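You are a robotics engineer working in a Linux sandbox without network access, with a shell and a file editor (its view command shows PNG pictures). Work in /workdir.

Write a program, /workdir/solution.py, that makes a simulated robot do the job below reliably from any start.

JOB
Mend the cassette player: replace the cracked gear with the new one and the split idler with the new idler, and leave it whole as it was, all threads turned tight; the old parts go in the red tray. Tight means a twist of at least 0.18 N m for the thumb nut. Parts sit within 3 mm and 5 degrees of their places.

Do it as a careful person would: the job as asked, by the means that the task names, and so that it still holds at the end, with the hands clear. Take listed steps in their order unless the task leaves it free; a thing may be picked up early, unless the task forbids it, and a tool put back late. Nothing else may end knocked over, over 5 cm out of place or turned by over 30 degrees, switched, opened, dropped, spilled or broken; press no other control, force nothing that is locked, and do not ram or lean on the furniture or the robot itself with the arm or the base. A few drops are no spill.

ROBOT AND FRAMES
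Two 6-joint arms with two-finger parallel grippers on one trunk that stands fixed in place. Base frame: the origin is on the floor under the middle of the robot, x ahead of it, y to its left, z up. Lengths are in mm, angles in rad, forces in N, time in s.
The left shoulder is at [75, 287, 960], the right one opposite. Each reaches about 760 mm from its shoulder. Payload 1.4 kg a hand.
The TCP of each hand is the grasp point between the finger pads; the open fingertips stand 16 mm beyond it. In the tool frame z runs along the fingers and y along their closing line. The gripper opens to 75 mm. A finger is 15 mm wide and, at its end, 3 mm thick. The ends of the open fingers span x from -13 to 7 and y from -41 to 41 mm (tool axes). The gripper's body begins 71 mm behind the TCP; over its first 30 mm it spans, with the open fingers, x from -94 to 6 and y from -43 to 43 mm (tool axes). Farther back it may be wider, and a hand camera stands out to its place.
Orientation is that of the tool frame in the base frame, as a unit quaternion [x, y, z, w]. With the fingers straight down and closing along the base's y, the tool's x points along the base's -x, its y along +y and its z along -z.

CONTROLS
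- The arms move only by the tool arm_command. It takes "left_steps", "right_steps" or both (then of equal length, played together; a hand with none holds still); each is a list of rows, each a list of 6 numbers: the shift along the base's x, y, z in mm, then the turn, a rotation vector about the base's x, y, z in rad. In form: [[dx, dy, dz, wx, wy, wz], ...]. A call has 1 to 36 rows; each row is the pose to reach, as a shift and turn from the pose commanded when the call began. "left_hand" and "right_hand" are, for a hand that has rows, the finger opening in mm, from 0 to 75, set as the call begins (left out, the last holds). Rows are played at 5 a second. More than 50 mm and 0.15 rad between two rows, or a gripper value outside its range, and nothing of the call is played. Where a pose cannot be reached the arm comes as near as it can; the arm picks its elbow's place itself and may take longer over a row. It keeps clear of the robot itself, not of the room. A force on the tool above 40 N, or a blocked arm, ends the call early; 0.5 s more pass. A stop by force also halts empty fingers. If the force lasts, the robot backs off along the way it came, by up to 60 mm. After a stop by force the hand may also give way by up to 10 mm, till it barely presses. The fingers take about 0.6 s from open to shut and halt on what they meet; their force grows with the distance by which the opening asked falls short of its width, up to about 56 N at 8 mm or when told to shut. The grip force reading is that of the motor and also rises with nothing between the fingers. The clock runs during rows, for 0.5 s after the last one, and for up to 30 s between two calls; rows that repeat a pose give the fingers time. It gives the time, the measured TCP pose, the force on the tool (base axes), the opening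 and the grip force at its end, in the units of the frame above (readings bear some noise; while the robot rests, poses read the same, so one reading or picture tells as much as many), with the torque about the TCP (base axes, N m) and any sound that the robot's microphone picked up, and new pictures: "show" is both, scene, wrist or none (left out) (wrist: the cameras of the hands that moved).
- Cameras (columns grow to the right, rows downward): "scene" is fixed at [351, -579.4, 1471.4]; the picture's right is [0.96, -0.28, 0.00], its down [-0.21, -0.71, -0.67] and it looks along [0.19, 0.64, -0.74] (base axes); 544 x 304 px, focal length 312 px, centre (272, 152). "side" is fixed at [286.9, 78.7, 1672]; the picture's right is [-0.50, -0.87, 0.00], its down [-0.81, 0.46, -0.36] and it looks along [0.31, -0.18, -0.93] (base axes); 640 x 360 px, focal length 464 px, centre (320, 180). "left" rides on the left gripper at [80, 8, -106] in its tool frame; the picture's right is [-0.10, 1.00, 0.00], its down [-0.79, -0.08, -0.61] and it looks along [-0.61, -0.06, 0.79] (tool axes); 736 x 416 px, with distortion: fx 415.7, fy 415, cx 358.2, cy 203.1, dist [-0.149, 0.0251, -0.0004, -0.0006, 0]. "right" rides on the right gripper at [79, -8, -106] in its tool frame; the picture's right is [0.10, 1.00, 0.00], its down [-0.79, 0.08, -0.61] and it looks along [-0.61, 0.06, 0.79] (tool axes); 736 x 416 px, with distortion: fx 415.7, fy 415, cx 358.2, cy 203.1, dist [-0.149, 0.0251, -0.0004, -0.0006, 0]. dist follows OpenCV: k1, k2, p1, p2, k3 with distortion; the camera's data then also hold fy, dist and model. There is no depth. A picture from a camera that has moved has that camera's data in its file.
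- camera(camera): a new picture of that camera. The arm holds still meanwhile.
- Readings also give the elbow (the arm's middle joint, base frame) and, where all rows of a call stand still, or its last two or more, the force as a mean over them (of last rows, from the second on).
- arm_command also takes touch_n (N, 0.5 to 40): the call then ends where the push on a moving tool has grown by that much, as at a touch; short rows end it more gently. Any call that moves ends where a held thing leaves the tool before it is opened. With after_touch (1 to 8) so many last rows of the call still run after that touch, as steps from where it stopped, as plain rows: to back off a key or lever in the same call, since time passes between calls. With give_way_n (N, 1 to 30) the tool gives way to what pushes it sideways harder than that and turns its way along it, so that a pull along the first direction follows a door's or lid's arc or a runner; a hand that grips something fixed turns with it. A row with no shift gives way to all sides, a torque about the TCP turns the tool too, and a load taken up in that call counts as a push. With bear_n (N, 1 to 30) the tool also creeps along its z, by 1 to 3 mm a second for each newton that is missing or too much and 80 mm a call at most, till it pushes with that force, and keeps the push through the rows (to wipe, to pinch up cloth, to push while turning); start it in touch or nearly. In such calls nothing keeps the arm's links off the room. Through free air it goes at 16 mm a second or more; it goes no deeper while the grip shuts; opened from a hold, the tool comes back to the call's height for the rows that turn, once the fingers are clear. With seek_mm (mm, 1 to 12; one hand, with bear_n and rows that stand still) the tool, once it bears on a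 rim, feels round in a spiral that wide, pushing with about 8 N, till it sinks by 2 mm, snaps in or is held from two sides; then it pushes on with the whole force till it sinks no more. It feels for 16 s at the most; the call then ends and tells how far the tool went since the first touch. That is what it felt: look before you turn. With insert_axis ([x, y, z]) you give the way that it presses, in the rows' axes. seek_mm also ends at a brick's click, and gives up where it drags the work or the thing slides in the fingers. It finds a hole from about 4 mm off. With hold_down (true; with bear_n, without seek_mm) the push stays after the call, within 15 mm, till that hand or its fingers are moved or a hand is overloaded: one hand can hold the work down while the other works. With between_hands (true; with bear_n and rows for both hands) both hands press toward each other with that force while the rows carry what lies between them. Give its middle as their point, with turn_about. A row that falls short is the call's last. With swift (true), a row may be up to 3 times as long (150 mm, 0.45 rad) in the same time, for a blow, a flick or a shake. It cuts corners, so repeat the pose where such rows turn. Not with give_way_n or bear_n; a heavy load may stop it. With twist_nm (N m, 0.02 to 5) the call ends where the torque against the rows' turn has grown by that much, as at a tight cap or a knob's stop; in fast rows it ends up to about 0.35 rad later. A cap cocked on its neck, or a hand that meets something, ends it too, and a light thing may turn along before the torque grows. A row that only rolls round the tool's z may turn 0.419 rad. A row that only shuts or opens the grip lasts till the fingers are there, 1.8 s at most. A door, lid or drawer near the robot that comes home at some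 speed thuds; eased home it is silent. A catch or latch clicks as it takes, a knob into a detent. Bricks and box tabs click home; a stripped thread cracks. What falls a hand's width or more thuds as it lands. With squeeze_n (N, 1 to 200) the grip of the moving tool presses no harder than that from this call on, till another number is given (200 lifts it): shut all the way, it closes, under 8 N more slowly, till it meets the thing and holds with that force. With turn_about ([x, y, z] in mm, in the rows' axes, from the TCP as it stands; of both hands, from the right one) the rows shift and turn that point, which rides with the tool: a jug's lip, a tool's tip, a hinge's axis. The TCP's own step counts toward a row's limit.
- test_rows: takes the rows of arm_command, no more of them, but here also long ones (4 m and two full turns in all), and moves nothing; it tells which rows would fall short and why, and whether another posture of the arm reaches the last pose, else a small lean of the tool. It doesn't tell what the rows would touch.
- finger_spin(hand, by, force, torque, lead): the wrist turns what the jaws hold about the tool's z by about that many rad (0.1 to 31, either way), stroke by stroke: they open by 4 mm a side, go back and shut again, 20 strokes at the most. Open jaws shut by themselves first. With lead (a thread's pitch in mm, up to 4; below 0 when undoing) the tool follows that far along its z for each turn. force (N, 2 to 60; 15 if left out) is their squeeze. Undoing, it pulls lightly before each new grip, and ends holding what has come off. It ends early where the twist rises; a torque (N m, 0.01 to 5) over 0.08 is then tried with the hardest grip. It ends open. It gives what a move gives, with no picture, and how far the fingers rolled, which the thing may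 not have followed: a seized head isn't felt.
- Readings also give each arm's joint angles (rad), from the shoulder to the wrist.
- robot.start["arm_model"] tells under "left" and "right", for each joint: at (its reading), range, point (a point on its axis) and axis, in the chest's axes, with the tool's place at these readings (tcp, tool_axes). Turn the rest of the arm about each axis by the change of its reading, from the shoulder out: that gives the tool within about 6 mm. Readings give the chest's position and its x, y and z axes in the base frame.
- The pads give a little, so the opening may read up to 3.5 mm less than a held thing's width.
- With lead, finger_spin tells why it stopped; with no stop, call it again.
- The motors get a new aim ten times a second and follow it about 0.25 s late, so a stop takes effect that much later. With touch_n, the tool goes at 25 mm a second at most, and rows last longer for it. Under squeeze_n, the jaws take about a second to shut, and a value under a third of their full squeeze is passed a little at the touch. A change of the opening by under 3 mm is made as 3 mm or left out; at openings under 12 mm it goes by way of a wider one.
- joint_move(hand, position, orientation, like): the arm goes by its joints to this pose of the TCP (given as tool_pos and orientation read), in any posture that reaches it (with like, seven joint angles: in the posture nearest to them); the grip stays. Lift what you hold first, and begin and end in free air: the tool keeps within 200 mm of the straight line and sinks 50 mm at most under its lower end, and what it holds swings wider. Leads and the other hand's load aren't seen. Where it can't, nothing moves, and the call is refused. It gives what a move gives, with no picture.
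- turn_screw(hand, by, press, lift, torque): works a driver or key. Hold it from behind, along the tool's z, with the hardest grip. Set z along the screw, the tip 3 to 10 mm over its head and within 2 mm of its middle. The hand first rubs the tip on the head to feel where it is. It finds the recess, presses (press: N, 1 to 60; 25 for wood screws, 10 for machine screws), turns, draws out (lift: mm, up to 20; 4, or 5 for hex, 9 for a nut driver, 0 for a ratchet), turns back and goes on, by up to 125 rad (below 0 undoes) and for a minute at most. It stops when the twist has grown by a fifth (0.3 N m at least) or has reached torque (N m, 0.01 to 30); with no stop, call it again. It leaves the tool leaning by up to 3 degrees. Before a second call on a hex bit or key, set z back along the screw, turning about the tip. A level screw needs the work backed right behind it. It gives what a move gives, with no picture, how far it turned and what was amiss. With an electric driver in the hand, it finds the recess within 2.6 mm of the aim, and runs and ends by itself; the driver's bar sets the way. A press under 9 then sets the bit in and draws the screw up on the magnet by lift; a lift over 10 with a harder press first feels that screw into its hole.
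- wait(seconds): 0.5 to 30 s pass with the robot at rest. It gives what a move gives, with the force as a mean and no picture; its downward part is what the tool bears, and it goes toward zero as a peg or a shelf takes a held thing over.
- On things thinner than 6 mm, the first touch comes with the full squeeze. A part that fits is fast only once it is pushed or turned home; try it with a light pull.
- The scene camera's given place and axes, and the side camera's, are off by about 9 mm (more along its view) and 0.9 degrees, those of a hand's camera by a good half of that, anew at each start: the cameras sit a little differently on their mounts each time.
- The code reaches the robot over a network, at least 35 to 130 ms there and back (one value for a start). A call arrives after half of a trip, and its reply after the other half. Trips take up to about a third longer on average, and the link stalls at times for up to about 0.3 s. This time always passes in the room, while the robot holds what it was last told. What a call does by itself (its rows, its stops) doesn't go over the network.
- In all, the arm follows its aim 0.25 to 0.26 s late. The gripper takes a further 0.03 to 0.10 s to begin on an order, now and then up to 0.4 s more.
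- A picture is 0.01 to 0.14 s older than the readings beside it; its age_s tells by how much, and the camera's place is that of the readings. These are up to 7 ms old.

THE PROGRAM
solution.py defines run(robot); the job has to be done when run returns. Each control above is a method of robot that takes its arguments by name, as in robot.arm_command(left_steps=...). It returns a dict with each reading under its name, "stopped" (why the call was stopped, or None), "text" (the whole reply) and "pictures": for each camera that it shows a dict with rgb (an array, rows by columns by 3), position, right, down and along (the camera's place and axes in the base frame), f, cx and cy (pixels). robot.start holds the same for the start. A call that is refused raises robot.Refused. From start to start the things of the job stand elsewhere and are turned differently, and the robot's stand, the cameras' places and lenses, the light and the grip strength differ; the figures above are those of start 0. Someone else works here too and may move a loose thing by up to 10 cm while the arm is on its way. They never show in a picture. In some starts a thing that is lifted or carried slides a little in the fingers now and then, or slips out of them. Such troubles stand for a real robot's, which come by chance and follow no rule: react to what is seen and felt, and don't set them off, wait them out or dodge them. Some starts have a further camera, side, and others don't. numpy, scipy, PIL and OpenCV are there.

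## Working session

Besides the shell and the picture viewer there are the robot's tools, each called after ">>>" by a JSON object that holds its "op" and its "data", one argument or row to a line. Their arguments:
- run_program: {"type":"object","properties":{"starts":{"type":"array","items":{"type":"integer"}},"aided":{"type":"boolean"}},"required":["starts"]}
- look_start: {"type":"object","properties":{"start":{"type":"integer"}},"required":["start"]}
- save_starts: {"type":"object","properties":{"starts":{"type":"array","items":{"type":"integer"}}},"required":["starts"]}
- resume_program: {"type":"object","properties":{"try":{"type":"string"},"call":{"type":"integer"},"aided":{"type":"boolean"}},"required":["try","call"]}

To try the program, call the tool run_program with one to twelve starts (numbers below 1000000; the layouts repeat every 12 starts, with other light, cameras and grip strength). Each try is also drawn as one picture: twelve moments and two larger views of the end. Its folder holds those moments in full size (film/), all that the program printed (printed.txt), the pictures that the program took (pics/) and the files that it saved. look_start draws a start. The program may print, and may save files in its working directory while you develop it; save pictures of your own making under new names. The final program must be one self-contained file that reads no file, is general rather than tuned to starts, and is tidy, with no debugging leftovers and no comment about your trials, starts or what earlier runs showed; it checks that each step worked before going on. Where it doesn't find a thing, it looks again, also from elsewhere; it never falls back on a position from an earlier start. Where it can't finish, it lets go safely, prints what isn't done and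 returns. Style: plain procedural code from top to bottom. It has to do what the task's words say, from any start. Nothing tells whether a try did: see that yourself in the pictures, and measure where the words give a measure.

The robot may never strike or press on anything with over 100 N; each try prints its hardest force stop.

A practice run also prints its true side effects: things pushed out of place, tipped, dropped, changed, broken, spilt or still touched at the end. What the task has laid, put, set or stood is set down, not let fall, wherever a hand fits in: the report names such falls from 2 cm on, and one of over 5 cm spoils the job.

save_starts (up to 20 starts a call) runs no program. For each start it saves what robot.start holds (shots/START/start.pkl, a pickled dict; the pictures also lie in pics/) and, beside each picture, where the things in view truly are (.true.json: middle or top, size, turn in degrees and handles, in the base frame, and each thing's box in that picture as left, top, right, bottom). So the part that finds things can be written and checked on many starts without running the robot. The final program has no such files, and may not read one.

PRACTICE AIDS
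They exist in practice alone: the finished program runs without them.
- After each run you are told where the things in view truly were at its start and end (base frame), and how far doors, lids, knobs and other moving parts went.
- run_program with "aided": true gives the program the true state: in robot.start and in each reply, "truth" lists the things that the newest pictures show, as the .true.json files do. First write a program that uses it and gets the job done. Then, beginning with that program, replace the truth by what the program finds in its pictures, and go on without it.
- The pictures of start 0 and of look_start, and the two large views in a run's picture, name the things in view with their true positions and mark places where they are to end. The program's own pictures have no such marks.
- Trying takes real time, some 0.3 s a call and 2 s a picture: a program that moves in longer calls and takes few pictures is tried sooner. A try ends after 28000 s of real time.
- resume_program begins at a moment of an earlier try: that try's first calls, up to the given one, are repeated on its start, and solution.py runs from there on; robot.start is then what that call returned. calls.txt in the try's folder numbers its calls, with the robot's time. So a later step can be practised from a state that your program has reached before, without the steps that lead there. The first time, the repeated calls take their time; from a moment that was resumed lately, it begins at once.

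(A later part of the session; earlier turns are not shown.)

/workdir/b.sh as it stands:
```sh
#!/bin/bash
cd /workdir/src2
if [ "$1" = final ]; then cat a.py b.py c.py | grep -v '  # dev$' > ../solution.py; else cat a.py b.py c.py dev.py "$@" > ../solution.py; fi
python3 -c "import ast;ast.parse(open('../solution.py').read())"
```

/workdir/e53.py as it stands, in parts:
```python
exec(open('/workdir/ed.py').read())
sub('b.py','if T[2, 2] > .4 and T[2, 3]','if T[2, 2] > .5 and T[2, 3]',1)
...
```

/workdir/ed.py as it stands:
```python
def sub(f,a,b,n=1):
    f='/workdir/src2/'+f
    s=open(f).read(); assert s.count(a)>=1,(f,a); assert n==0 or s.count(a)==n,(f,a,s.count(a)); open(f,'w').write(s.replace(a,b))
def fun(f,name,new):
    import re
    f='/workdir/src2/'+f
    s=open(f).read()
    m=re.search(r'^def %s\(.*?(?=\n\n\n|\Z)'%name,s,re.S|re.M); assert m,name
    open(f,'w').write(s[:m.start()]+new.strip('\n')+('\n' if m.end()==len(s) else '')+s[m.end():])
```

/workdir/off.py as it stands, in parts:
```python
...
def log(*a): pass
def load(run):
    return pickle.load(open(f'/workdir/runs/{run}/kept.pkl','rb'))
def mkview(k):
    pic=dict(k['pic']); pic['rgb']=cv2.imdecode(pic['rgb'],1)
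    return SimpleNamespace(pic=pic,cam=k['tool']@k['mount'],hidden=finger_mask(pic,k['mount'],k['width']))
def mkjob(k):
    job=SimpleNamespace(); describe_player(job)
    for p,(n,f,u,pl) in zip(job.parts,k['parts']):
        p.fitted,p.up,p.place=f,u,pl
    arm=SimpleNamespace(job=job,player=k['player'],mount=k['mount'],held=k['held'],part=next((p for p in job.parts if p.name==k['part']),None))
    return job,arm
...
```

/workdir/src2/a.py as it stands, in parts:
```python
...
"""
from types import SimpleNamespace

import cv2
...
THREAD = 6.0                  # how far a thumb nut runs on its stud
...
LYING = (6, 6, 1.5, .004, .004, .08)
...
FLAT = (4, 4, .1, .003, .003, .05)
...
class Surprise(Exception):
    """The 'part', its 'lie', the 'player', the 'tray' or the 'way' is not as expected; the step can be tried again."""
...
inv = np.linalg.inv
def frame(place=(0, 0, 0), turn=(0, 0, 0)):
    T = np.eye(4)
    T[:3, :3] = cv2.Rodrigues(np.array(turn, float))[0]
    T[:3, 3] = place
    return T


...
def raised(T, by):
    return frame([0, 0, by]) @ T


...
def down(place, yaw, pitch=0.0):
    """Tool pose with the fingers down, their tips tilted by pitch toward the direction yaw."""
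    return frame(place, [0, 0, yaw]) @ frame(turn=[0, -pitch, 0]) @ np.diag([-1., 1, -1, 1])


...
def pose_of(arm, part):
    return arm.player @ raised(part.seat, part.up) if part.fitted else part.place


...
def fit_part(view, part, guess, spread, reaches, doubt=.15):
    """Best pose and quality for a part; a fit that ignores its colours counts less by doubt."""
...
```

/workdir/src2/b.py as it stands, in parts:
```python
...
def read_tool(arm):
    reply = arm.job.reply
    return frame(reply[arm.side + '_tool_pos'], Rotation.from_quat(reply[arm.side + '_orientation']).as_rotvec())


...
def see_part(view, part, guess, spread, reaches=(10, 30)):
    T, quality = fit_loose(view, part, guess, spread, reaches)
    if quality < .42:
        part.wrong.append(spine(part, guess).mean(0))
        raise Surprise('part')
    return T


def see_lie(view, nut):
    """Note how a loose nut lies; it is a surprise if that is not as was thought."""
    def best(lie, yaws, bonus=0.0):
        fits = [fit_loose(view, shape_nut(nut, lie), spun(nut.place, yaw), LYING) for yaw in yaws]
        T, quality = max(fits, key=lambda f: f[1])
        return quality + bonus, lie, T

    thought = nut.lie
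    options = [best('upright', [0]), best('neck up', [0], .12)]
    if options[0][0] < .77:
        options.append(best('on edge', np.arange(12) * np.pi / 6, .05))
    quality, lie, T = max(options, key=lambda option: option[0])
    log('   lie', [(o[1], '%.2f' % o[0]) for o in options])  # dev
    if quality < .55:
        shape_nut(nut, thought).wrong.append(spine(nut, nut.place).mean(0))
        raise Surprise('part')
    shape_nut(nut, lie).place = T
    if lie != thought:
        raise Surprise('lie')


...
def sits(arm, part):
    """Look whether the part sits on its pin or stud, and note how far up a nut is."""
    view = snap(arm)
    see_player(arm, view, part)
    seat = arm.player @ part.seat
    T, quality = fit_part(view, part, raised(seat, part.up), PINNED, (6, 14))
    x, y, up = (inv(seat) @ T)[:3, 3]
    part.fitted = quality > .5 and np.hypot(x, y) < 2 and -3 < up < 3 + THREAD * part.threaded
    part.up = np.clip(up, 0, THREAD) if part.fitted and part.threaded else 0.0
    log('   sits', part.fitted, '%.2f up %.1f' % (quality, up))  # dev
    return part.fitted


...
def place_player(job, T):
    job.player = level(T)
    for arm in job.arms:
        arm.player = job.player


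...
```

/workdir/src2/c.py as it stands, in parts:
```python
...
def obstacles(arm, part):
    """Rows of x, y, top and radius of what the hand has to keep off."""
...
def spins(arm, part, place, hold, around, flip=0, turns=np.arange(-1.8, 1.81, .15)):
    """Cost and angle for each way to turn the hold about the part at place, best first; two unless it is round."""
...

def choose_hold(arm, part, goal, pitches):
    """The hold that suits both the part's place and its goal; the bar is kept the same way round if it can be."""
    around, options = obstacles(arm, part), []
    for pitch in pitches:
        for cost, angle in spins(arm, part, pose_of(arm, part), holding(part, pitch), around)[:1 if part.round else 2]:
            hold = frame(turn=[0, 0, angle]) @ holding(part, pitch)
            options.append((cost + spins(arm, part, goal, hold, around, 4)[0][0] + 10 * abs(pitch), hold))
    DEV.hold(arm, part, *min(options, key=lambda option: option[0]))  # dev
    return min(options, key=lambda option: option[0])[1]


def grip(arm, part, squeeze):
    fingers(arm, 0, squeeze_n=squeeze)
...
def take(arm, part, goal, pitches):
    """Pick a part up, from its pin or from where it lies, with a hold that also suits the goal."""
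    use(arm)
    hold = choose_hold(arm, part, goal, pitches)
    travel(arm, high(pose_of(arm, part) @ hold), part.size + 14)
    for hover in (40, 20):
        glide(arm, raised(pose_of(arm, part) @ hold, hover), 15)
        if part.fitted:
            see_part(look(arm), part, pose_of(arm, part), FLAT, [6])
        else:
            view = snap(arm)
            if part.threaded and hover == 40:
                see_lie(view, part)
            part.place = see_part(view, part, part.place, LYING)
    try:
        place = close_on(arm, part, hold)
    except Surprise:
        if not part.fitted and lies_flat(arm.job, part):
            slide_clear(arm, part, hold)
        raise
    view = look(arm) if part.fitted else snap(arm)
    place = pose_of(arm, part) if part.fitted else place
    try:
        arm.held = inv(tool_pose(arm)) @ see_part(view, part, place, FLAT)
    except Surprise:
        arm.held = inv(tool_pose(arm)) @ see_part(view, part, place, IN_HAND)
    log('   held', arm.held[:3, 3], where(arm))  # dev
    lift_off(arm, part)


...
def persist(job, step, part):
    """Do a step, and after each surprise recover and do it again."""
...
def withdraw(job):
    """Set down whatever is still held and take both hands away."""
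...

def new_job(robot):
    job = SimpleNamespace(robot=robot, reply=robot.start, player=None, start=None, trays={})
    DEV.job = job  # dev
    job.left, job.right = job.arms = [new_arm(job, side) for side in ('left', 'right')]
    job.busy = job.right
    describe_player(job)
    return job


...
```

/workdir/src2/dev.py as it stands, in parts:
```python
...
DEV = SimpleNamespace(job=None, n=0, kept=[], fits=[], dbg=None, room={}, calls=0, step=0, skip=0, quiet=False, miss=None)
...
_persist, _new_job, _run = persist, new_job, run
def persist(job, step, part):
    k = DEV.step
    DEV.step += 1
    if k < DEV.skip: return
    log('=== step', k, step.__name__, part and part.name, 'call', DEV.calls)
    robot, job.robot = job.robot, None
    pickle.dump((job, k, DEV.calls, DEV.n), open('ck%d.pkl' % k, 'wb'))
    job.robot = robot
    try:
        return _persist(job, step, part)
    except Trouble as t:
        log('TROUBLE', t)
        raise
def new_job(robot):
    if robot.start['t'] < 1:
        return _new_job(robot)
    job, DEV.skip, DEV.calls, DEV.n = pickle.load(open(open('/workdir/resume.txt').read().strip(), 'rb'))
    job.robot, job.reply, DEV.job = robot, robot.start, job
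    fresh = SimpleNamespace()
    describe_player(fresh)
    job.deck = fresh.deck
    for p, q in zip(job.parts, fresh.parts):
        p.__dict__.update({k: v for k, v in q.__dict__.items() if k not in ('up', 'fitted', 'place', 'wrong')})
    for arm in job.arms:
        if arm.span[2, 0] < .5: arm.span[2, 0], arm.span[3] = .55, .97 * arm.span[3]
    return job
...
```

View /workdir/v.png

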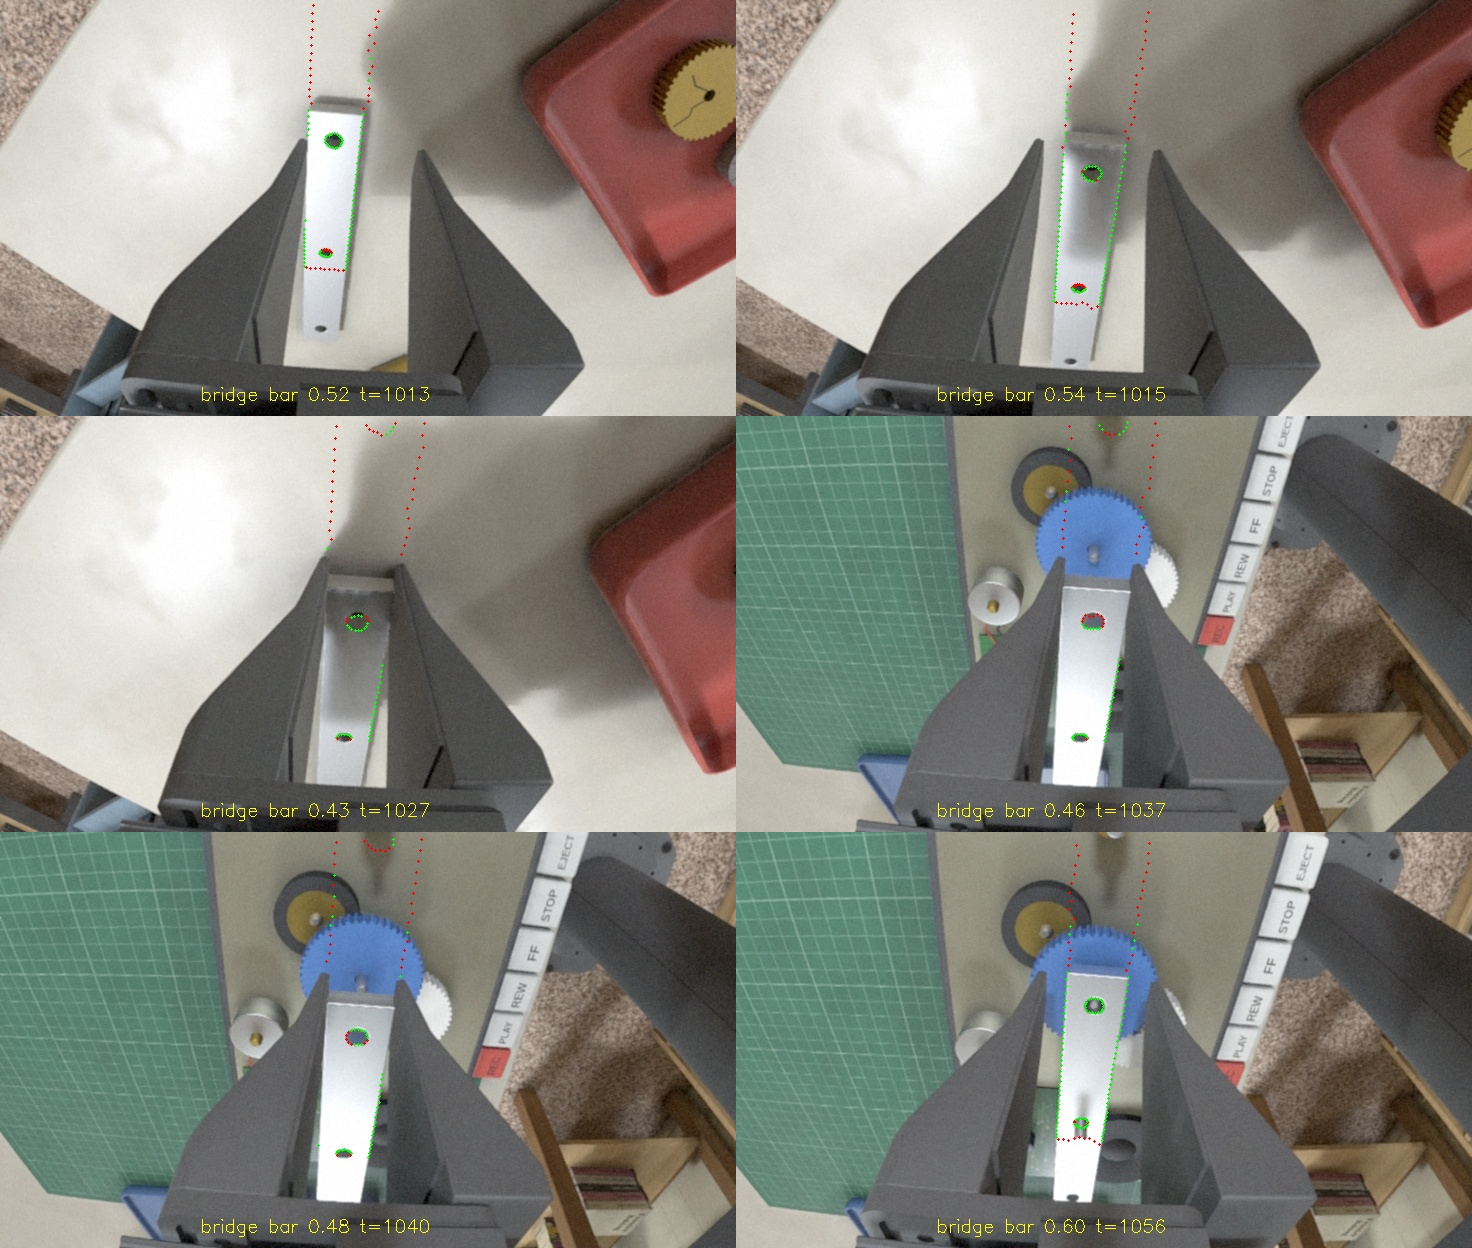

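```bash
cd /workdir; cat off.py | head -40; cat > t_bar.py <<'EOF'
import glob, pickle, sys, re
import numpy as np
rows=[]
for d in sorted(glob.glob('runs/04[5-9]_*')+glob.glob('runs/05*')):
    try: L=open(d+'/log.txt').read().split('\n')
    except: continue
    for i,l in enumerate(L):
        if ' take bridge bar' in l:
            qs=[]
            for m in L[i+1:i+12]:
                if 'see bridge bar' in m:
                    qs.append(max(float(x) for x in m.split('see bridge bar')[1].split('[')[0].split()))
                if 'held' in m or 'SURPRISE' in m: break
            rows.append((d[5:], l.split()[0], 'fitted' if 'look' in L[i+1] else 'loose', qs))
        if 'sits' in l and 'bridge bar' in L[i-1]:
            rows.append((d[5:], l.split()[0], 'sits', l.split()[3:]))
for kind in ('fitted','loose','sits'):
    print(kind, sorted([r[3] if kind!='sits' else r[3][1] for r in rows if r[2]==kind]))
EOF
python3 t_bar.py
```

```text
import pickle,cv2,numpy as np,sys,subprocess
src=''.join(open('/workdir/src2/'+f).read() for f in ('a.py','b.py','c.py','dev.py'))
exec(compile(src,'sol','exec'))
DEV.quiet=True
def log(*a): pass
def load(run):
    return pickle.load(open(f'/workdir/runs/{run}/kept.pkl','rb'))
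def mkview(k):
    pic=dict(k['pic']); pic['rgb']=cv2.imdecode(pic['rgb'],1)
    return SimpleNamespace(pic=pic,cam=k['tool']@k['mount'],hidden=finger_mask(pic,k['mount'],k['width']))
def mkjob(k):
    job=SimpleNamespace(); describe_player(job)
    for p,(n,f,u,pl) in zip(job.parts,k['parts']):
        p.fitted,p.up,p.place=f,u,pl
    arm=SimpleNamespace(job=job,player=k['player'],mount=k['mount'],held=k['held'],part=next((p for p in job.parts if p.name==k['part']),None))
    return job,arm
def overlay(view,items,box=None,s=3):
    im=(255*(view.pic['rgb'][:,:,::-1]/255.)**.7).astype(np.uint8)
    x0,y0,x1,y1=box or (0,0,im.shape[1],im.shape[0])
    im=cv2.resize(im[y0:y1,x0:x1],None,fx=s,fy=s,interpolation=cv2.INTER_CUBIC)
    for pts,col in items:
        for p in project(view.pic,put(inv(view.cam),pts)):
            cv2.circle(im,(int((p[0]-x0+.5)*s),int((p[1]-y0+.5)*s)),1,col,-1)
    return im
def ring(T,x,y,r,z,n=36):
    a=np.linspace(0,2*np.pi,n,endpoint=False)
    return put(T,np.c_[x+r*np.cos(a),y+r*np.sin(a),np.full(n,z)])
fitted [[0.71, 0.74, 0.75], [0.74, 0.72, 0.68], [0.75, 0.72, 0.75], [0.76, 0.74, 0.75], [0.77, 0.79, 0.76], [0.79, 0.75, 0.68], [0.79, 0.77, 0.81], [0.81, 0.8, 0.72], [0.81, 0.8, 0.76], [0.81, 0.81, 0.8], [0.82, 0.79, 0.77], [0.82, 0.79, 0.8], [0.82, 0.8, 0.76], [0.82, 0.8, 0.78], [0.82, 0.8, 0.78], [0.82, 0.81, 0.78], [0.83, 0.8, 0.76], [0.83, 0.8, 0.78], [0.83, 0.81, 0.76], [0.83, 0.81, 0.77], [0.83, 0.82, 0.75], [0.83, 0.82, 0.76], [0.83, 0.82, 0.79], [0.84, 0.81, 0.78], [0.84, 0.82, 0.78]]
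loose [[0.52, 0.54, 0.43], [0.55, 0.82, 0.63, 0.82], [0.57, 0.8, 0.52, 0.81], [0.58, 0.81, 0.61, 0.82], [0.59, 0.81, 0.6, 0.82], [0.61, 0.82, 0.6, 0.82], [0.61, 0.82, 0.62, 0.81], [0.62, 0.81, 0.6, 0.82], [0.62, 0.81, 0.64, 0.82], [0.62, 0.82, 0.62, 0.8], [0.63, 0.82, 0.62, 0.81], [0.65, 0.77, 0.76, 0.76, 0.69, 0.72], [0.69, 0.72, 0.72], [0.73, 0.73, 0.81], [0.74, 0.76, 0.83], [0.75, 0.75, 0.75], [0.75, 0.77, 0.68], [0.76, 0.75, 0.77], [0.77, 0.76, 0.78], [0.77, 0.78, 0.79], [0.78, 0.78, 0.75], [0.78, 0.78, 0.84], [0.78, 0.81], [0.79, 0.79, 0.78], [0.8, 0.79, 0.78], [0.8, 0.8, 0.79], [0.8, 0.8, 0.83, 0.84, 0.81, 0.84], [0.8, 0.81, 0.8], [0.81, 0.74, 0.56], [0.81, 0.76, 0.54], [0.81, 0.82, 0.83], [0.82, 0.82, 0.81], [0.82, 0.82, 0.83, 0.84, 0.81, 0.84], [0.83, 0.8, 0.79], [0.83, 0.83, 0.78, 0.79, 0.49, 0.72], [0.83, 0.83, 0.83, 0.83, 0.58, 0.84], [0.83, 0.83, 0.84, 0.84, 0.82, 0.83], [0.83, 0.83, 0.84, 0.84, 0.83, 0.83], [0.84, 0.78, 0.4]]
sits ['0.28', '0.60', '0.73', '0.74', '0.75', '0.76', '0.77', '0.77', '0.78', '0.78', '0.79', '0.79', '0.79', '0.79', '0.79', '0.80', '0.80', '0.80', '0.80', '0.81', '0.82', '0.82', '0.82', '0.84']
```

```bash
cd /workdir; awk '$1>=1114 && $1<=1270' runs/053_start239/log.txt | grep -v "  see " | cut -c1-260 | head -50
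```

```text
1114 #232 SLIP bridge bar [179.1   4.4   2.6] [('bridge bar', [486.0, -316.0, 748.0], -41.0, 0)]
1116 #232 SURPRISE part tip [170.1  -6.5  17.8] ax [-0.5  0.4] yaw 47 q2 1.50 q5 0.59 w 0.0 F [5.8, -1.1, -3.1] Mz -0.01 lead [ 1.7 -0.2  1.7 -0.3 -0.4 -0. ] [('bridge bar', [486.0, -316.0, 748.0], -41.0, 0)]
1122 #244 pick out bridge bar [('0.68', array([ 500.1, -289.6,  742.7])), ('0.68', array([ 500.1, -289.6,  742.8]))]
1122 #244 take bridge bar right pitch 0.0 cost 13.7 d 398 turn -0.7
1137 #248      steps 3.7/-5 4.2/-4 5.7/-3 2.4/-4 0.8/-7 0.3/-11
1137 #248    floor True 1.2 4.1 [  0.2  -1.9 -10.9]
1140 #250    held [-13.6   0.1  15.4] tip [169.3  -6.8   2.3] ax [-0.1 -0.3] yaw 47 q2 1.50 q5 0.59 w 21.6 F [-2.5, -0.6, 0.9] Mz 0.03 lead [ 0.6  0.  -3.8  0.  -0.3  0.1]
1148 #250 SLIP bridge bar [ 25.2   2.  101.4] [('bridge bar', [511.0, -153.0, 789.0], -79.0, 31)]
1151 #250 SURPRISE part tip [-13.2  -0.2 113.1] ax [ 0.3 -0.2] yaw -0 q2 1.42 q5 1.82 w 0.0 F [1.8, 0.0, -0.8] Mz 0.0 lead [-0.9  0.1  3.7  0.1 -0.2 -0.2] [('bridge bar', [511.0, -153.0, 789.0], -79.0, 31)]
1158 #251    look 0.69 [ 0.3  1.  -0.4  0.3  0.   0.2]
1158 #252    sits False 0.28 up 4.9
1160 #253    look 0.70 [ 0.8 -1.6  0.5 -0.1 -0.1 -0.1]
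1164 #254    look 0.69 [-0.8  1.1  0.  -0.1  0.   0.1]
1169 #255    look 0.68 [ 0.2 -1.6 -0.4 -0.   0.3 -0.3]
1169 #369 perched bridge bar [('0.80', array([16.5, 34.6, 43.8]), '31'), ('0.80', array([16.5, 34.6, 43.8]), '31'), ('0.79', array([16.5, 34.6, 43.9]), '31'), ('0.61', array([ -8.5, -76.2,  44.1]), '6'), ('0.58', array([-32.7, -74.8,  33.9]), '12')]
1169 #369 spot bridge bar [ 484. -414.] yaw 0.0 room 35 cost 15 [412]
1169 #369 take bridge bar right pitch 0.2 cost 313.3 d 467 turn -1.8
1177 #369 BIG LEAD [-15.6  -4.    0.3  -0.1   4.6  -0.1]
1177 #369 SAID right hand out of reach, approached as far as the arm can: row 1 (row 1: joint 4 at its end (1 is at the shoulder); short by 4.0 mm and 0.087 rad)
1179 #371 SAID right hand out of reach, approached as far as the arm can: row 1 (row 1: joint 4 at its end (1 is at the shoulder); short by 6.0 mm and 0.07 rad)
1181 #373 SAID right hand out of reach, approached as far as the arm can: row 1 (row 1: joint 4 at its end (1 is at the shoulder); short by 5.0 mm and 0.07 rad)
1182 #373 SAID right hand out of reach, approached as far as the arm can: row 1 (row 1: joint 4 at its end (1 is at the shoulder); short by 4.0 mm and 0.07 rad)
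1183 #373 SAID right hand out of reach, approached as far as the arm can: row 1 (row 1: joint 4 at its end (1 is at the shoulder); short by 5.0 mm and 0.07 rad)
1184 #373 SAID right hand out of reach, approached as far as the arm can: row 1 (row 1: joint 4 at its end (1 is at the shoulder); short by 6.0 mm and 0.105 rad)
1185 #373 SAID right hand out of reach, approached as far as the arm can: row 1 (row 1: joint 4 at its end (1 is at the shoulder); short by 6.0 mm and 0.087 rad)
1186 #373 SAID right hand out of reach, approached as far as the arm can: row 1 (row 1: joint 4 at its end (1 is at the shoulder); short by 6.0 mm and 0.105 rad)
1186 #373 SAID right hand out of reach, approached as far as the arm can: row 1 (row 1: joint 4 at its end (1 is at the shoulder); short by 11.0 mm and 0.105 rad)
1187 #373 SAID right hand out of reach, approached as far as the arm can: row 1 (row 1: joint 4 at its end (1 is at the shoulder); short by 10.0 mm and 0.087 rad)
1188 #373 SAID right hand out of reach, approached as far as the arm can: row 1 (row 1: joint 4 at its end (1 is at the shoulder); short by 11.0 mm and 0.105 rad)
1189 #373 SAID right hand out of reach, approached as far as the arm can: row 1 (row 1: joint 4 at its end (1 is at the shoulder); short by 9.0 mm and 0.087 rad)
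1190 #373 SAID right hand out of reach, approached as far as the arm can: row 1 (row 1: joint 4 at its end (1 is at the shoulder); short by 9.0 mm and 0.087 rad)
1191 #373 SAID right hand out of reach, approached as far as the arm can: row 1 (row 1: joint 4 at its end (1 is at the shoulder); short by 10.0 mm and 0.087 rad)
1193 #373 bad grip bridge bar tip [-1.5 27.8 69.3] ax [-15.7 -16.6] yaw 2 q2 0.79 q5 1.52 w 0.0 F [-6.0, -0.6, -2.5] Mz 0.01 lead [-1.1  0.1  1.9 -0.   0.3 -0.1]
1194 #373 SURPRISE part tip [-1.3 31.  70.4] ax [-15.7 -16.2] yaw 3 q2 0.78 q5 1.52 w 34.0 F [-3.4, 0.2, -2.0] Mz 0.0 lead [-4.2  0.2  0.6 -0.1  0.8 -0.2] [('bridge bar', [511.0, -153.0, 789.0], -79.0, 31)]
1196 #373 SAID right hand out of reach, approached as far as the arm can: row 2 (row 2: joint 4 at its end (1 is at the shoulder); short by 11.0 mm and 0.0 rad)
1199 #373 BIG LEAD [24.9  4.9 -9.1  5.4  1.   2.8]
1200 #374    look 0.71 [ 0.8  1.2  0.8 -0.2 -0.3  0.4]
1203 #374 BIG LEAD [ 23.4   6.6 -12.7   1.2   6.    2.9]
1204 #375    look 0.68 [-0.1  0.6 -0.1  0.4 -0.4 -0. ]
1208 #375 BIG LEAD [ 23.7   1.  -13.4   3.8  -4.1   1.6]
1210 #376    look 0.63 [ 1.2 -1.5 -0.1 -0.1  0.4 -0.2]
1210 #490 perched bridge bar [('0.80', array([17.1, 35. , 42.2]), '31'), ('0.80', array([17.1, 35. , 42.2]), '31'), ('0.80', array([17.1, 35. , 42.2]), '31'), ('0.80', array([17.1, 35. , 42.2]), '31'), ('0.80', array([17.1, 35. , 42.2]), '31')]
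1210 #490 spot bridge bar [ 484. -414.] yaw 0.0 room 35 cost 15 [412]
1210 #490 take bridge bar right pitch 0.2 cost 316.4 d 467 turn -1.8
1218 #490 SAID right hand out of reach, approached as far as the arm can: row 1 (row 1: joint 4 at its end (1 is at the shoulder); short by 3.0 mm and 0.07 rad)
1220 #492 SAID right hand out of reach, approached as far as the arm can: row 1 (row 1: joint 4 at its end (1 is at the shoulder); short by 3.0 mm and 0.07 rad)
1222 #494 SAID right hand out of reach, approached as far as the arm can: row 1 (row 1: joint 4 at its end (1 is at the shoulder); short by 5.0 mm and 0.07 rad)
1223 #494 SAID right hand out of reach, approached as far as the arm can: row 1 (row 1: joint 4 at its end (1 is at the shoulder); short by 4.0 mm and 0.07 rad)
1224 #494 SAID right hand out of reach, approached as far as the arm can: row 1 (row 1: joint 4 at its end (1 is at the shoulder); short by 4.0 mm and 0.07 rad)
1225 #494 SAID right hand out of reach, approached as far as the arm can: row 1 (row 1: joint 4 at its end (1 is at the shoulder); short by 3.0 mm and 0.07 rad)
```

```bash
cd /workdir; grep -h -A14 "SURPRISE player" runs/053_start237/log.txt | cut -c1-220; grep -B8 "SURPRISE player" runs/053_start237/log.txt | cut -c1-220;  echo; grep -E "SLIP|SURPRISE|perched|take |bad grip|lay |sits|pick out" runs/053_start234/log.txt | awk '$1>830 && $1<1020' | cut -c1-240; echo;  grep -E "SLIP|SURPRISE|perched|take |bad grip|lay |sits|pick out|left the" runs/053_start228/log.txt | awk '$1>830 && $1<1300' | cut -c1-240
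```

```text
1706 #281 SURPRISE player tip [-21.3  -3.1 109.9] ax [-16.2   1.8] yaw -178 q2 0.62 q5 -1.02 w 40.3 F [-15.7, -7.5, -2.4] Mz 0.05 lead [-4.8  6.1 -4.7  0.3  1.8 -1.2] []
1711 #282 find player 0.74
1716 #282 END cpu 46 calls 1014 pics 162
1693 #278    look 0.67 [ 0.7  1.  -0.8  1.  -0.9 -0.3]
1693 #278   drag [36.5 19.9 -4.7 -1.4 -4.8 -4.3] lead [27.4 11.4 29.7  2.9 -6.9 -0.5] up 7.1 q2 1.06 [([461.0, -122.0, 782.0], -98.0, 5)]
1696 #279    look 0.71 [ 0.5  0.8 -0.6  0.9 -0.6 -0.2]
1696 #279   drag [21.  11.  -5.4 -1.6 -5.1 -1.7] lead [29.8 12.6 28.5  3.4 -8.  -0.4] up 7.9 q2 0.79 [([477.0, -114.0, 782.0], -101.0, 5)]
1700 #280    look 0.71 [-1.1 -2.9  1.5 -2.7  1.3  0.3]
1700 #280   drag [-9.6  0.4 15.7  0.9 -4.1 -0.5] lead [17.2  8.4 50.9  3.1 -5.8 -0.2] up -14.3 q2 0.31 [([523.0, -97.0, 776.0], -102.0, 0)]
1702 #280   down -0.8 [-14.7  -8.  -11.1  -1.9   4.2  -0.8] [([521.0, -97.0, 776.0], -102.0, 0)]
1706 #281    look 0.15 [ 4.4 -2.2  1.   0.5  0.1  2.4]
1706 #281 SURPRISE player tip [-21.3  -3.1 109.9] ax [-16.2   1.8] yaw -178 q2 0.62 q5 -1.02 w 40.3 F [-15.7, -7.5, -2.4] Mz 0.05 lead [-4.8  6.1 -4.7  0.3  1.8 -1.2] []

 839 #147 SLIP split idler [22.8 18.  81. ] [('idler', [470.0, 384.0, 748.0], 94.0, 0), ('split idler', [436.0, -43.0, 786.0], -76.0, 40)]
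 842 #147 SURPRISE part tip [ 22.5  20.5 107.1] ax [15.7 16.3] yaw 48 q2 1.30 q5 1.22 w 0.0 F [0.6, 1.6, -0.1] Mz 0.02 lead [ 0.5 -0.1  1.2  0.2 -0.1  0. ] [('idler', [470.0, 384.0, 748.0], 94.0, 0), ('split idler', [436.0, -43.0, 786.0], -
 849 #149    sits False 0.31 up -6.0
 860 #314 perched split idler [('0.74', array([22.4, 17.2, 42.6]), '41'), ('0.74', array([22.4, 17.2, 42.6]), '41'), ('0.74', array([22.4, 17.1, 42.6]), '41'), ('0.74', array([22.4, 17.1, 42.6]), '41'), ('0.74', array([22.4, 17.2, 42.5]), '
 860 #314 take split idler right pitch 0.3 cost 19.1 d 441 turn 0.8
 881 #322 SURPRISE part tip [24.8 14.9 46.8] ax [-30.1  37.1] yaw 160 q2 2.38 q5 -0.48 w 34.4 F [0.4, -0.6, 0.2] Mz 0.02 lead [-1.7  1.6 -2.7  0.1  0.7  0.4] [('idler', [470.0, 384.0, 748.0], 94.0, 0), ('split idler', [440.0, -46.0, 787.0],
 889 #324    sits False 0.23 up -4.2
 900 #489 perched split idler [('0.76', array([25. , 19.1, 42.9]), '38'), ('0.76', array([25. , 19.1, 42.9]), '38'), ('0.76', array([25. , 19.1, 42.9]), '38'), ('0.76', array([24.9, 19. , 43.1]), '38'), ('0.76', array([24.9, 19. , 42.9]), '
 900 #489 take split idler right pitch 0.3 cost 7.3 d 445 turn 0.6
 938 #496 lay split idler True [ 1.2 -1.3 -0.9] [ -1.1   0.7 -11. ] [ 563.2 -151.3  743.1]
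 945 #496 take new idler left pitch 0.3 cost 3.5 d 414 turn 1.1
1003 #507    sits True 0.68 up 0.2
1008 #507 take reel wheel right pitch 0.0 cost 0.4 d 430 turn -0.3

 861 #150    sits True 0.76 up -0.2
 866 #150 take reel wheel right pitch 0.0 cost 0.4 d 404 turn 0.1
 872 #151 SURPRISE part tip [344.6  86.7  56.9] ax [ 0.3 -0.1] yaw 94 q2 1.34 q5 -0.12 w 64.4 F [-1.5, 0.4, 0.6] Mz 0.01 lead [ 0.4 -0.4 -3.1 -0.1  0.3 -0.5] [('reel wheel', [456.0, -458.0, 749.0], 145.0, 0)]
 877 #157 pick out reel wheel [('0.83', array([ 447.3, -459.2,  739.7])), ('0.75', array([ 447.9, -459.4,  739.3])), ('0.74', array([ 447.3, -459.1,  740.3]))]
 877 #157 take reel wheel right pitch 0.0 cost 0.4 d 425 turn 0.0
 909 #163 SAID stopped in row 9 (right hand): the held thing left the tool; the commanded pose is now the measured one
 909 #163 SURPRISE part tip [199.2  98.6 107.8] ax [-0.3 -0.2] yaw 141 q2 1.09 q5 -0.56 w 9.8 F [-3.0, -0.1, 2.0] Mz 0.07 lead [0. 0. 0. 0. 0. 0.] [('reel wheel', [483.0, -277.0, 758.0], -149.0, 35)]
 913 #177 pick out reel wheel [('0.83', array([ 472.3, -279.4,  747.6])), ('0.78', array([ 472.4, -281.6,  751.9])), ('0.24', array([ 468. , -296.5,  744.7]))]
 913 #177 take reel wheel right pitch 0.0 cost 4.2 d 416 turn -0.8
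 962 #189    sits True 0.84 up 0.5
 963 #189 take bridge bar right pitch 0.0 cost 4.6 d 327 turn -1.6
1001 #194 SLIP bridge bar [ 1.1 -0.3 81.7] [('bridge bar', [420.0, -29.0, 797.0], -97.0, 0)]
1004 #194 SURPRISE part tip [13.3  0.4 88.3] ax [ 1.  -0.1] yaw -179 q2 1.09 q5 -0.73 w 0.0 F [-0.4, -1.4, -1.4] Mz -0.01 lead [ 0.3 -1.1  0.6 -0.   0.2 -0.1] [('bridge bar', [420.0, -29.0, 797.0], -97.0, 0)]
1010 #196    sits True 0.78 up 0.3
1010 #196 take outer thumb nut right pitch 0.0 cost 0.7 d 355 turn -0.5
1038 #201 SAID heard: thud | stopped in row 8 (right hand): the held thing left the tool; the commanded pose is now the measured one
1038 #201 SURPRISE part tip [136.   -9.5 106.4] ax [-0.   0.2] yaw 94 q2 1.58 q5 0.42 w 0.0 F [2.3, 1.6, 0.4] Mz -0.01 lead [0. 0. 0. 0. 0. 0.] [('thumb nut', [412.0, 368.0, 747.0], -68.0, 0), ('thumb nut', [398.0, -200.0, 747.0], 171.0, 18
1042 #207 pick out outer thumb nut [('0.62', array([ 390.3, -198.5,  740. ])), ('0.59', array([ 390.5, -198.8,  739.1])), ('0.46', array([328.5, -78.6, 765.2]))]
1042 #207 take outer thumb nut right pitch 0.0 cost 0.6 d 347 turn -0.0
1046 #223 SURPRISE lie tip [171.2  -1.2  47.6] ax [ 0.2 -0.3] yaw 114 q2 1.70 q5 0.02 w 38.8 F [0.6, -0.5, 1.2] Mz -0.01 lead [-0.8 -2.5 -1.2  0.   0.  -0.2] [('thumb nut', [412.0, 368.0, 747.0], -68.0, 0), ('thumb nut', [398.0, -200.0, 747
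1050 #223 take outer thumb nut right pitch 0.0 cost 0.1 d 350 turn -0.3
1090 #246 lay outer thumb nut True [ 0.5  0.1 -0.8] [  0.4   1.3 -12.2] [ 370.5 -299.9  739.2]
1168 #254 take outer thumb nut right pitch 0.0 cost 0.6 d 327 turn -0.0
1228 #266    sits True 0.81 up 5.4
1247 #268    sits True 0.83 up 4.9
1263 #270    sits True 0.83 up 4.4
1281 #272    sits True 0.83 up 4.0
```

```bash
cd /workdir; cat src2/x_lost.py; cat ed.py; grep -n "=== step" runs/053_start239/log.txt | tail -3; grep -n -E " 11(4[5-9]|5[0-3])\.[0-9]" runs/053_start239/calls.txt | cut -c1-160 | head -20; head -3 runs/053_start239/calls.txt | cut -c1-200
```

```text
def _run(robot):
    job = new_job(robot)
    DEV.skip = 0
    kept = pickle.load(open('/workdir/runs/051_start216/kept.pkl', 'rb'))
    k = min(kept, key=lambda k: abs(k['t'] - 330))
    place_player(job, k['player'])
    nut = job.nuts[0]
    nut.fitted, nut.place = False, raised(job.player @ nut.seat, 30)
    job.left.out = False
    job.busy = job.right
    job.right.goal = read_tool(job.right)
    job.left.goal = read_tool(job.left)
    job.right.shut = True
    try:
        recover(job, nut, 'part')
        persist(job, park, nut)
    except Trouble as t:
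        log('TROUBLE', t)
    withdraw(job)
def sub(f,a,b,n=1):
    f='/workdir/src2/'+f
    s=open(f).read(); assert s.count(a)>=1,(f,a); assert n==0 or s.count(a)==n,(f,a,s.count(a)); open(f,'w').write(s.replace(a,b))
def fun(f,name,new):
    import re
    f='/workdir/src2/'+f
    s=open(f).read()
    m=re.search(r'^def %s\(.*?(?=\n\n\n|\Z)'%name,s,re.S|re.M); assert m,name
    open(f,'w').write(s[:m.start()]+new.strip('\n')+('\n' if m.end()==len(s) else '')+s[m.end():])
295: 850 #168 === step 8 mount new idler call 499
326: 958 #181 === step 9 mount reel wheel call 582
346:1019 #190 === step 10 mount bridge bar call 635
735:735 1145.7 s arm_command
736:736 1146.9 s arm_command
737:737 1148.1 s arm_command
738:738 1149.1 s arm_command
739:739 1150.7 s arm_command
740:740 1151.5 s arm_command
741:741 1152.5 s arm_command
1 2.6 s arm_command
2 4.3 s arm_command
3 5.3 s arm_command
```

```bash
cd /workdir; python3 - <<'EOF'
exec(open('/workdir/ed.py').read())
sub('dev.py',"""    try:
        return _persist(job, step, part)
    except Trouble as t:""","""    try:
        if DEV.what:
            what, DEV.what = DEV.what, None
            first = [step]
            def again(job, part):
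                if first.pop() if first else False: raise Surprise(what)
                return step(job, part)
            return _persist(job, again, part)
        return _persist(job, step, part)
    except Trouble as t:""")
sub('dev.py',"""def new_job(robot):
    if robot.start['t'] < 1:
        return _new_job(robot)
    job, DEV.skip, DEV.calls, DEV.n = pickle.load(open(open('/workdir/resume.txt').read().strip(), 'rb'))
""","""_recover, DEV.what = recover, None
def recover(job, part, what):
    robot, job.robot = job.robot, None
    pickle.dump((job, DEV.step - 1, DEV.calls, DEV.n, what), open('rk%d.pkl' % DEV.calls, 'wb'))
    job.robot = robot
    log('=== recover call', DEV.calls)
    _recover(job, part, what)
def new_job(robot):
    if robot.start['t'] < 1:
        return _new_job(robot)
    job, DEV.skip, DEV.calls, DEV.n, *what = pickle.load(open(open('/workdir/resume.txt').read().strip(), 'rb'))
    DEV.what = what and what[0]
""")
sub('dev.py',"if k not in ('up', 'fitted', 'place', 'wrong')})","if k not in p.__dict__})")
sub('dev.py',"    job.deck = fresh.deck\n","    job.deck = fresh.deck\n")

sub('b.py',"""def see_lie(view, nut):""",'''def a_hole_off(view, part, T):
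    """Whether the part is the bridge bar and fits the picture clearly better one hole farther along than at T."""
    if not part.along:
        return False
    back, here, on = (fit_part(view, part, T @ frame([x, 0, 0]), FLAT, [10])[1] for x in (-65, 0, 65))
    log('   holes %.2f %.2f %.2f' % (back, here, on))  # dev
    return max(back, on) > max(here + .1, .65)


def see_lie(view, nut):''')
sub('b.py',"""    part.fitted = quality > .5 and np.hypot(x, y) < 2 and -3 < up < 3 + THREAD * part.threaded
""","""    near = np.hypot(x, y) < 2 and -3 < up < 3 + THREAD * part.threaded
    part.fitted = quality > .5 and near and not a_hole_off(view, part, T)
""")
sub('c.py',"""            part.place = see_part(view, part, part.place, LYING)
    try:
        place = close_on""","""            part.place = see_part(view, part, part.place, LYING)
            if a_hole_off(view, part, part.place):
                raise Surprise('part')
    try:
        place = close_on""")
EOF
cat > t_bar2.py <<'EOF'
from off import *
import glob
out=[]
for d in sorted(glob.glob('runs/051*')+glob.glob('runs/053*')):
    kept=load(d[5:])
    for i,k in enumerate(kept):
        if k['player'] is None or k['part'] or k['width']<30 or k['width']>40: continue
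        job,arm=mkjob(k)
        bar=job.bar
        T=k['player']@bar.seat if bar.fitted else bar.place
        if T is None: continue
        rel=(inv(T)@k['tool'])[:3,3]
        if abs(abs(rel[0])-14)>12 or abs(rel[1])>15 or rel[2]>70: continue
        view=mkview(k)
        T,q=fit_part(view,bar,T,LYING,(10,30))
        qs=[fit_part(view,bar,T@frame([x,0,0]),FLAT,[10])[1] for x in (-65,0,65)]
        DEV.fits=[]
        out.append((max(qs[0],qs[2])-qs[1],d,k['t'],bar.fitted,np.round(qs,2).tolist()))
for o in sorted(out,reverse=True)[:16]: print('%.2f'%o[0],*o[1:])
print(len(out))
EOF
python3 t_bar2.py
```

```text
0.28 runs/053_start232 1013.0 False [0.81, 0.53, 0.48]
0.27 runs/053_start232 1015.0 False [0.81, 0.54, 0.46]
0.19 runs/053_start232 1056.4 True [0.78, 0.6, 0.47]
-0.03 runs/051_start226 1008.7 False [0.51, 0.73, 0.69]
-0.06 runs/053_start230 1048.8 False [0.64, 0.7, 0.44]
-0.06 runs/051_start227 585.3 True [0.68, 0.74, 0.56]
-0.06 runs/051_start227 1016.8 True [0.66, 0.73, 0.54]
-0.07 runs/053_start234 1074.5 False [0.62, 0.79, 0.73]
-0.07 runs/053_start239 616.2 False [0.6, 0.68, 0.43]
-0.07 runs/053_start239 588.2 True [0.66, 0.74, 0.58]
-0.08 runs/051_start217 1075.6 False [0.41, 0.76, 0.68]
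-0.08 runs/051_start220 637.5 True [0.56, 0.78, 0.71]
-0.08 runs/053_start229 1109.5 True [0.66, 0.77, 0.68]
-0.09 runs/053_start236 953.8 False [0.71, 0.8, 0.65]
-0.09 runs/051_start222 1002.2 False [0.4, 0.78, 0.69]
-0.09 runs/051_start213 1034.0 False [0.47, 0.79, 0.7]
131
```

```bash
cd /workdir; python3 - <<'EOF'
exec(open('/workdir/ed.py').read())
sub('b.py',"max(here + .1, .65)","max(here + .08, .65)")
fun('c.py','holding','''
def holding(part, pitch, roll=0.0):
    """Pose of the tool that grips the part, in the part's frame."""
    tip = down([-part.along, 0, 5.4 * abs(np.sin(pitch))], 0, pitch)
    return frame([0, 0, part.grip], [roll, 0, 0]) @ tip @ frame([0, 0, -16])
''')
fun('c.py','choose_hold','''
def choose_hold(arm, part, goal, pitches):
    """The hold that suits both the part's place and its goal; the bar is kept the same way round if it can be."""
    around, place, options = obstacles(arm, part), pose_of(arm, part), []
    rolls = (-.5, -.25, 0, .25, .5) if part.along and abs(place[2, 1]) > .15 else [0]
    for pitch, roll in product(pitches, rolls):
        for cost, angle in spins(arm, part, place, holding(part, pitch, roll), around)[:1 if part.round else 2]:
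            hold = frame(turn=[0, 0, angle]) @ holding(part, pitch, roll)
            options.append((cost + spins(arm, part, goal, hold, around, 4)[0][0] + 10 * abs(pitch), hold))
    DEV.hold(arm, part, *min(options, key=lambda option: option[0]))  # dev
    return min(options, key=lambda option: option[0])[1]
''')
sub('a.py',"from types import SimpleNamespace\n","from itertools import product\nfrom types import SimpleNamespace\n")
EOF
cat > src2/x_lost.py <<'EOF'

def _run(robot):
    job = new_job(robot)
    kept = pickle.load(open('/workdir/runs/053_start239/kept.pkl', 'rb'))
    k = min(kept, key=lambda k: abs(k['t'] - 1158))
    place_player(job, k['player'])
    part = job.bar
    part.fitted, part.place = False, raised(job.player @ part.seat, 40)
    job.left.out = False
    job.right.out = True
    job.busy = job.right
    job.right.goal = read_tool(job.right)
    job.left.goal = read_tool(job.left)
    job.right.shut = True
    DEV.calls = 739
    DEV.skip = 0
    try:
        recover(job, part, 'part')
        persist(job, mount, part)
    except Trouble as t:
        log('TROUBLE', t)
    withdraw(job)
EOF
./b.sh x_lost.py; echo /workdir/runs/053_start239/ck10.pkl > resume.txt
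```

```text
(no output)
```

>>> {"op": "resume_program", "data": {
  "try": "053_start239",
  "call": 739,
  "aided": true
}}

```text
start 239: the program ran to its end; ended at 1341 s after 126 calls; force stops 0; side effects: none; picture: runs/054_start239/film.png
truly, at the start (base frame, mm): cassette player middle [464.0, -104.0, 776.0], turned -88.0 degrees; gear middle [410.0, 160.0, 748.0], turned -96.0 degrees; idler middle [529.0, 191.0, 748.0], turned 59.0 degrees; reel wheel middle [474.0, -138.0, 782.0], turned -88.0 degrees; bridge bar middle [474.0, -138.0, 797.0], turned -88.0 degrees; thumb nut middle [471.0, -73.0, 808.0], turned -88.0 degrees; thumb nut middle [477.0, -203.0, 808.0], turned -88.0 degrees; cracked gear middle [451.0, -115.0, 777.0], turned -88.0 degrees; split idler middle [495.0, -158.0, 777.0], turned -88.0 degrees; deck scrap top [475.0, -325.0, 744.0], turned -90.0 degrees; red tray middle [475.0, -325.0, 752.0], turned -90.0 degrees; blue tray middle [476.0, 174.0, 746.0], turned -96.0 degrees
truly, at the end (base frame, mm): cassette player middle [464.0, -104.0, 776.0], turned -88.0 degrees; gear middle [451.0, -116.0, 777.0], turned 128.0 degrees; idler middle [496.0, -158.0, 777.0], turned -90.0 degrees; reel wheel middle [474.0, -139.0, 782.0], turned -80.0 degrees; bridge bar middle [475.0, -138.0, 797.0], turned -87.0 degrees; thumb nut middle [337.0, -71.0, 747.0], turned -73.0 degrees; thumb nut middle [341.0, -131.0, 747.0], turned -119.0 degrees; cracked gear middle [440.0, -340.0, 748.0], turned -125.0 degrees; split idler middle [516.0, -296.0, 748.0], turned -81.0 degrees; deck scrap top [479.0, -319.0, 744.0], turned -94.0 degrees; red tray middle [479.0, -319.0, 752.0], turned -94.0 degrees; blue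 tray middle [476.0, 173.0, 746.0], turned -96.0 degrees; orange t-shirt middle [591.0, 433.0, 781.0], its own corners (two of the hem, then the upper outer ends) [[590.0, 422.0, 783.0], [598.0, 426.0, 745.0], [610.0, 493.0, 745.0], [648.0, 390.0, 745.0]], the middle of its top edge [652.0, 438.0, 746.0], 17% lying open; teal tray middle [600.0, 440.0, 746.0], turned -90.0 degrees
```

```bash
cd /workdir; grep -v "  see " runs/054_start239/log.txt | cut -c1-230 | head -50
```

```text
1151 #190 === recover call 739
1151 #190 SURPRISE part tip [-13.4   0.1 113.6] ax [ 0.5 -0.3] yaw -0 q2 1.42 q5 1.82 w 0.0 F [1.4, 0.0, 0.3] Mz -0.01 lead [0. 0. 0. 0. 0. 0.] [('bridge bar', [511.0, -153.0, 789.0], -79.0, 31)]
1159 #191    look 0.69 [ 0.4  0.9  0.3 -0.   0.   0.4]
1159 #192    sits False 0.29 up 8.2
1161 #193    look 0.71 [-0.8 -0.5  0.5  0.   0.2 -0.2]
1164 #194    look 0.69 [ 0.7  0.2 -0.3 -0.1 -0.2  0.2]
1170 #195    look 0.69 [ 0.7 -1.8 -0.4 -0.1  0.2 -0.5]
1170 #309 perched bridge bar [('0.79', array([16.4, 34.6, 43.8]), '31'), ('0.64', array([-12.5, -74.1,  36.2]), '31'), ('0.58', array([-21.4, -79.2,  34.9]), '3'), ('0.55', array([15.8, 37.2, 44.4]), '14'), ('0.52', array([14.5, 4
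1170 #309 === step 0 mount bridge bar call 752
1170 #309 spot bridge bar [ 484. -414.] yaw 0.0 room 35 cost 15 [412]
1170 #309 take bridge bar right pitch 0.5 cost 38.8 d 456 turn 1.5
1185 #314    holes 0.56 0.77 0.64
1188 #319    holes 0.64 0.80 0.61
1194 #321    held [-17.3   1.   17.9] tip [29.5 36.1 42.6] ax [-1.7 -1.2] yaw -171 q2 1.22 q5 -1.43 w 22.0 F [-0.3, 0.0, 0.4] Mz -0.05 lead [-0.1 -2.2 -5.5  0.2  0.1 -0. ]
1197 #321 SAID stopped in row 5 (right hand): the held thing left the tool; the commanded pose is now the measured one
1197 #321 === recover call 766
1197 #321 SURPRISE part tip [31.1 36.6 94.3] ax [-1.6 -1.9] yaw -171 q2 1.09 q5 -1.43 w 0.0 F [-10.3, -4.1, -0.7] Mz 0.0 lead [0. 0. 0. 0. 0. 0.] [('bridge bar', [527.0, -148.0, 776.0], -46.0, 180)]
1203 #322    look 0.74 [ 1.8  0.8  1.1  0.1 -0.3  0.1]
1206 #323    look 0.75 [-1.2  0.8 -0.1  0.2 -0.6  0.3]
1212 #324    look 0.74 [ 0.3 -0.7 -0.6  0.   0.5 -0.2]
1212 #438 perched bridge bar [('0.72', array([11.7, 52.8, 29.6]), '2'), ('0.72', array([11.7, 52.8, 29.6]), '2'), ('0.72', array([11.7, 52.8, 29.6]), '2'), ('0.72', array([11.7, 52.8, 29.6]), '2'), ('0.72', array([11.7, 52.8, 29.6
1212 #438 spot bridge bar [ 484. -414.] yaw 0.0 room 35 cost 15 [412]
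1212 #438 take bridge bar right pitch 0.0 cost 42.7 d 469 turn -1.2
1220 #443    holes 0.55 0.76 0.49
1223 #448    holes 0.55 0.76 0.64
1227 #448 SETTLE blocked [ -0.3  -2.7 -15.6  -0.   -0.   -0. ]
1227 #448 SETTLE blocked [ -0.3  -2.7 -15.6  -0.   -0.   -0. ]
1229 #448 bad grip bridge bar tip [ 1.5 41.8 38.4] ax [ 0.2 -0.4] yaw 42 q2 1.04 q5 1.03 w 0.0 F [-2.9, -0.4, 0.7] Mz 0.0 lead [ 0.1 -2.  -5.1 -0.3 -0.7 -0.4]
1230 #448 === recover call 787
1230 #448 SURPRISE part tip [-2.2 50.2 39.7] ax [-0.6  1.5] yaw 41 q2 1.04 q5 1.04 w 33.8 F [13.2, 4.8, 0.1] Mz -0.08 lead [-7.5 -5.8 -7.1 -1.3  1.1  0.2] [('bridge bar', [526.0, -149.0, 776.0], -47.0, 180)]
1237 #449    look 0.75 [ 0.2  1.8  0.4 -0.1 -0.2  0.1]
1240 #450    look 0.76 [ 0.9 -0.7  1.   0.  -0.5 -0. ]
1245 #451    look 0.78 [-0.7 -1.5 -1.   0.1  0.4 -0.1]
1245 #565 perched bridge bar [('0.71', array([13. , 51.7, 30.1]), '1'), ('0.71', array([13. , 51.7, 30.1]), '1'), ('0.71', array([13. , 51.7, 30.1]), '1'), ('0.71', array([13. , 51.7, 30.1]), '1'), ('0.71', array([13. , 51.7, 30.1
1245 #565 spot bridge bar [ 484. -414.] yaw 0.0 room 35 cost 15 [412]
1245 #565 take bridge bar right pitch 0.0 cost 40.0 d 479 turn 2.0
1259 #570    holes 0.51 0.77 0.69
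1262 #575    holes 0.55 0.78 0.66
1267 #577    held [-14.2   0.1  18.7] tip [22.7 58.5 32. ] ax [ 0.1 -0.6] yaw -140 q2 1.26 q5 -1.97 w 21.4 F [-2.6, -1.4, 0.3] Mz -0.03 lead [-0.1 -0.9 -4.4 -0.5  0.5 -0.1]
1284 #578      steps 5.3/-1 4.0/-1 2.4/-3 0.6/-6 0.3/-10 0.5/-13
1284 #578 lay bridge bar True [ 0.8 -0.4 -1. ] [ -0.5  -0.  -13.4] [ 484.8 -414.4  739. ]
1289 #578 take bridge bar right pitch 0.0 cost 6.1 d 400 turn 0.3
1293 #582    holes 0.44 0.82 0.69
1295 #586    holes 0.59 0.81 0.64
1303 #586      steps 1.8/-5 4.8/-4 4.5/-4 4.3/-3 0.5/-7 0.2/-10 0.8/-14
1303 #586    floor True 0.8 0.7 [  0.4  -2.2 -13.6]
1307 #587    held [-14.4   0.1  15.4] tip [297.5 -37.6   0.5] ax [ 0.3 -0.3] yaw 85 q2 1.45 q5 -0.32 w 21.4 F [3.1, -1.1, 1.6] Mz 0.0 lead [-0.4 -0.8 -3.8  0.2 -0.  -0.1]
1316 #588    look 0.72 [-2.   0.4 -0.9 -0.3  0.3  0.3]
1318 #590    look 0.69 [-0.1  0.8 -0.4  0.1  0.1  0. ]
1320 #591    hover [-0.2  0.1  3.3 -0.2  0.2  3.5] [ 0.4 -0.7  0.3] held [-15.1   0.2  16.6]
```

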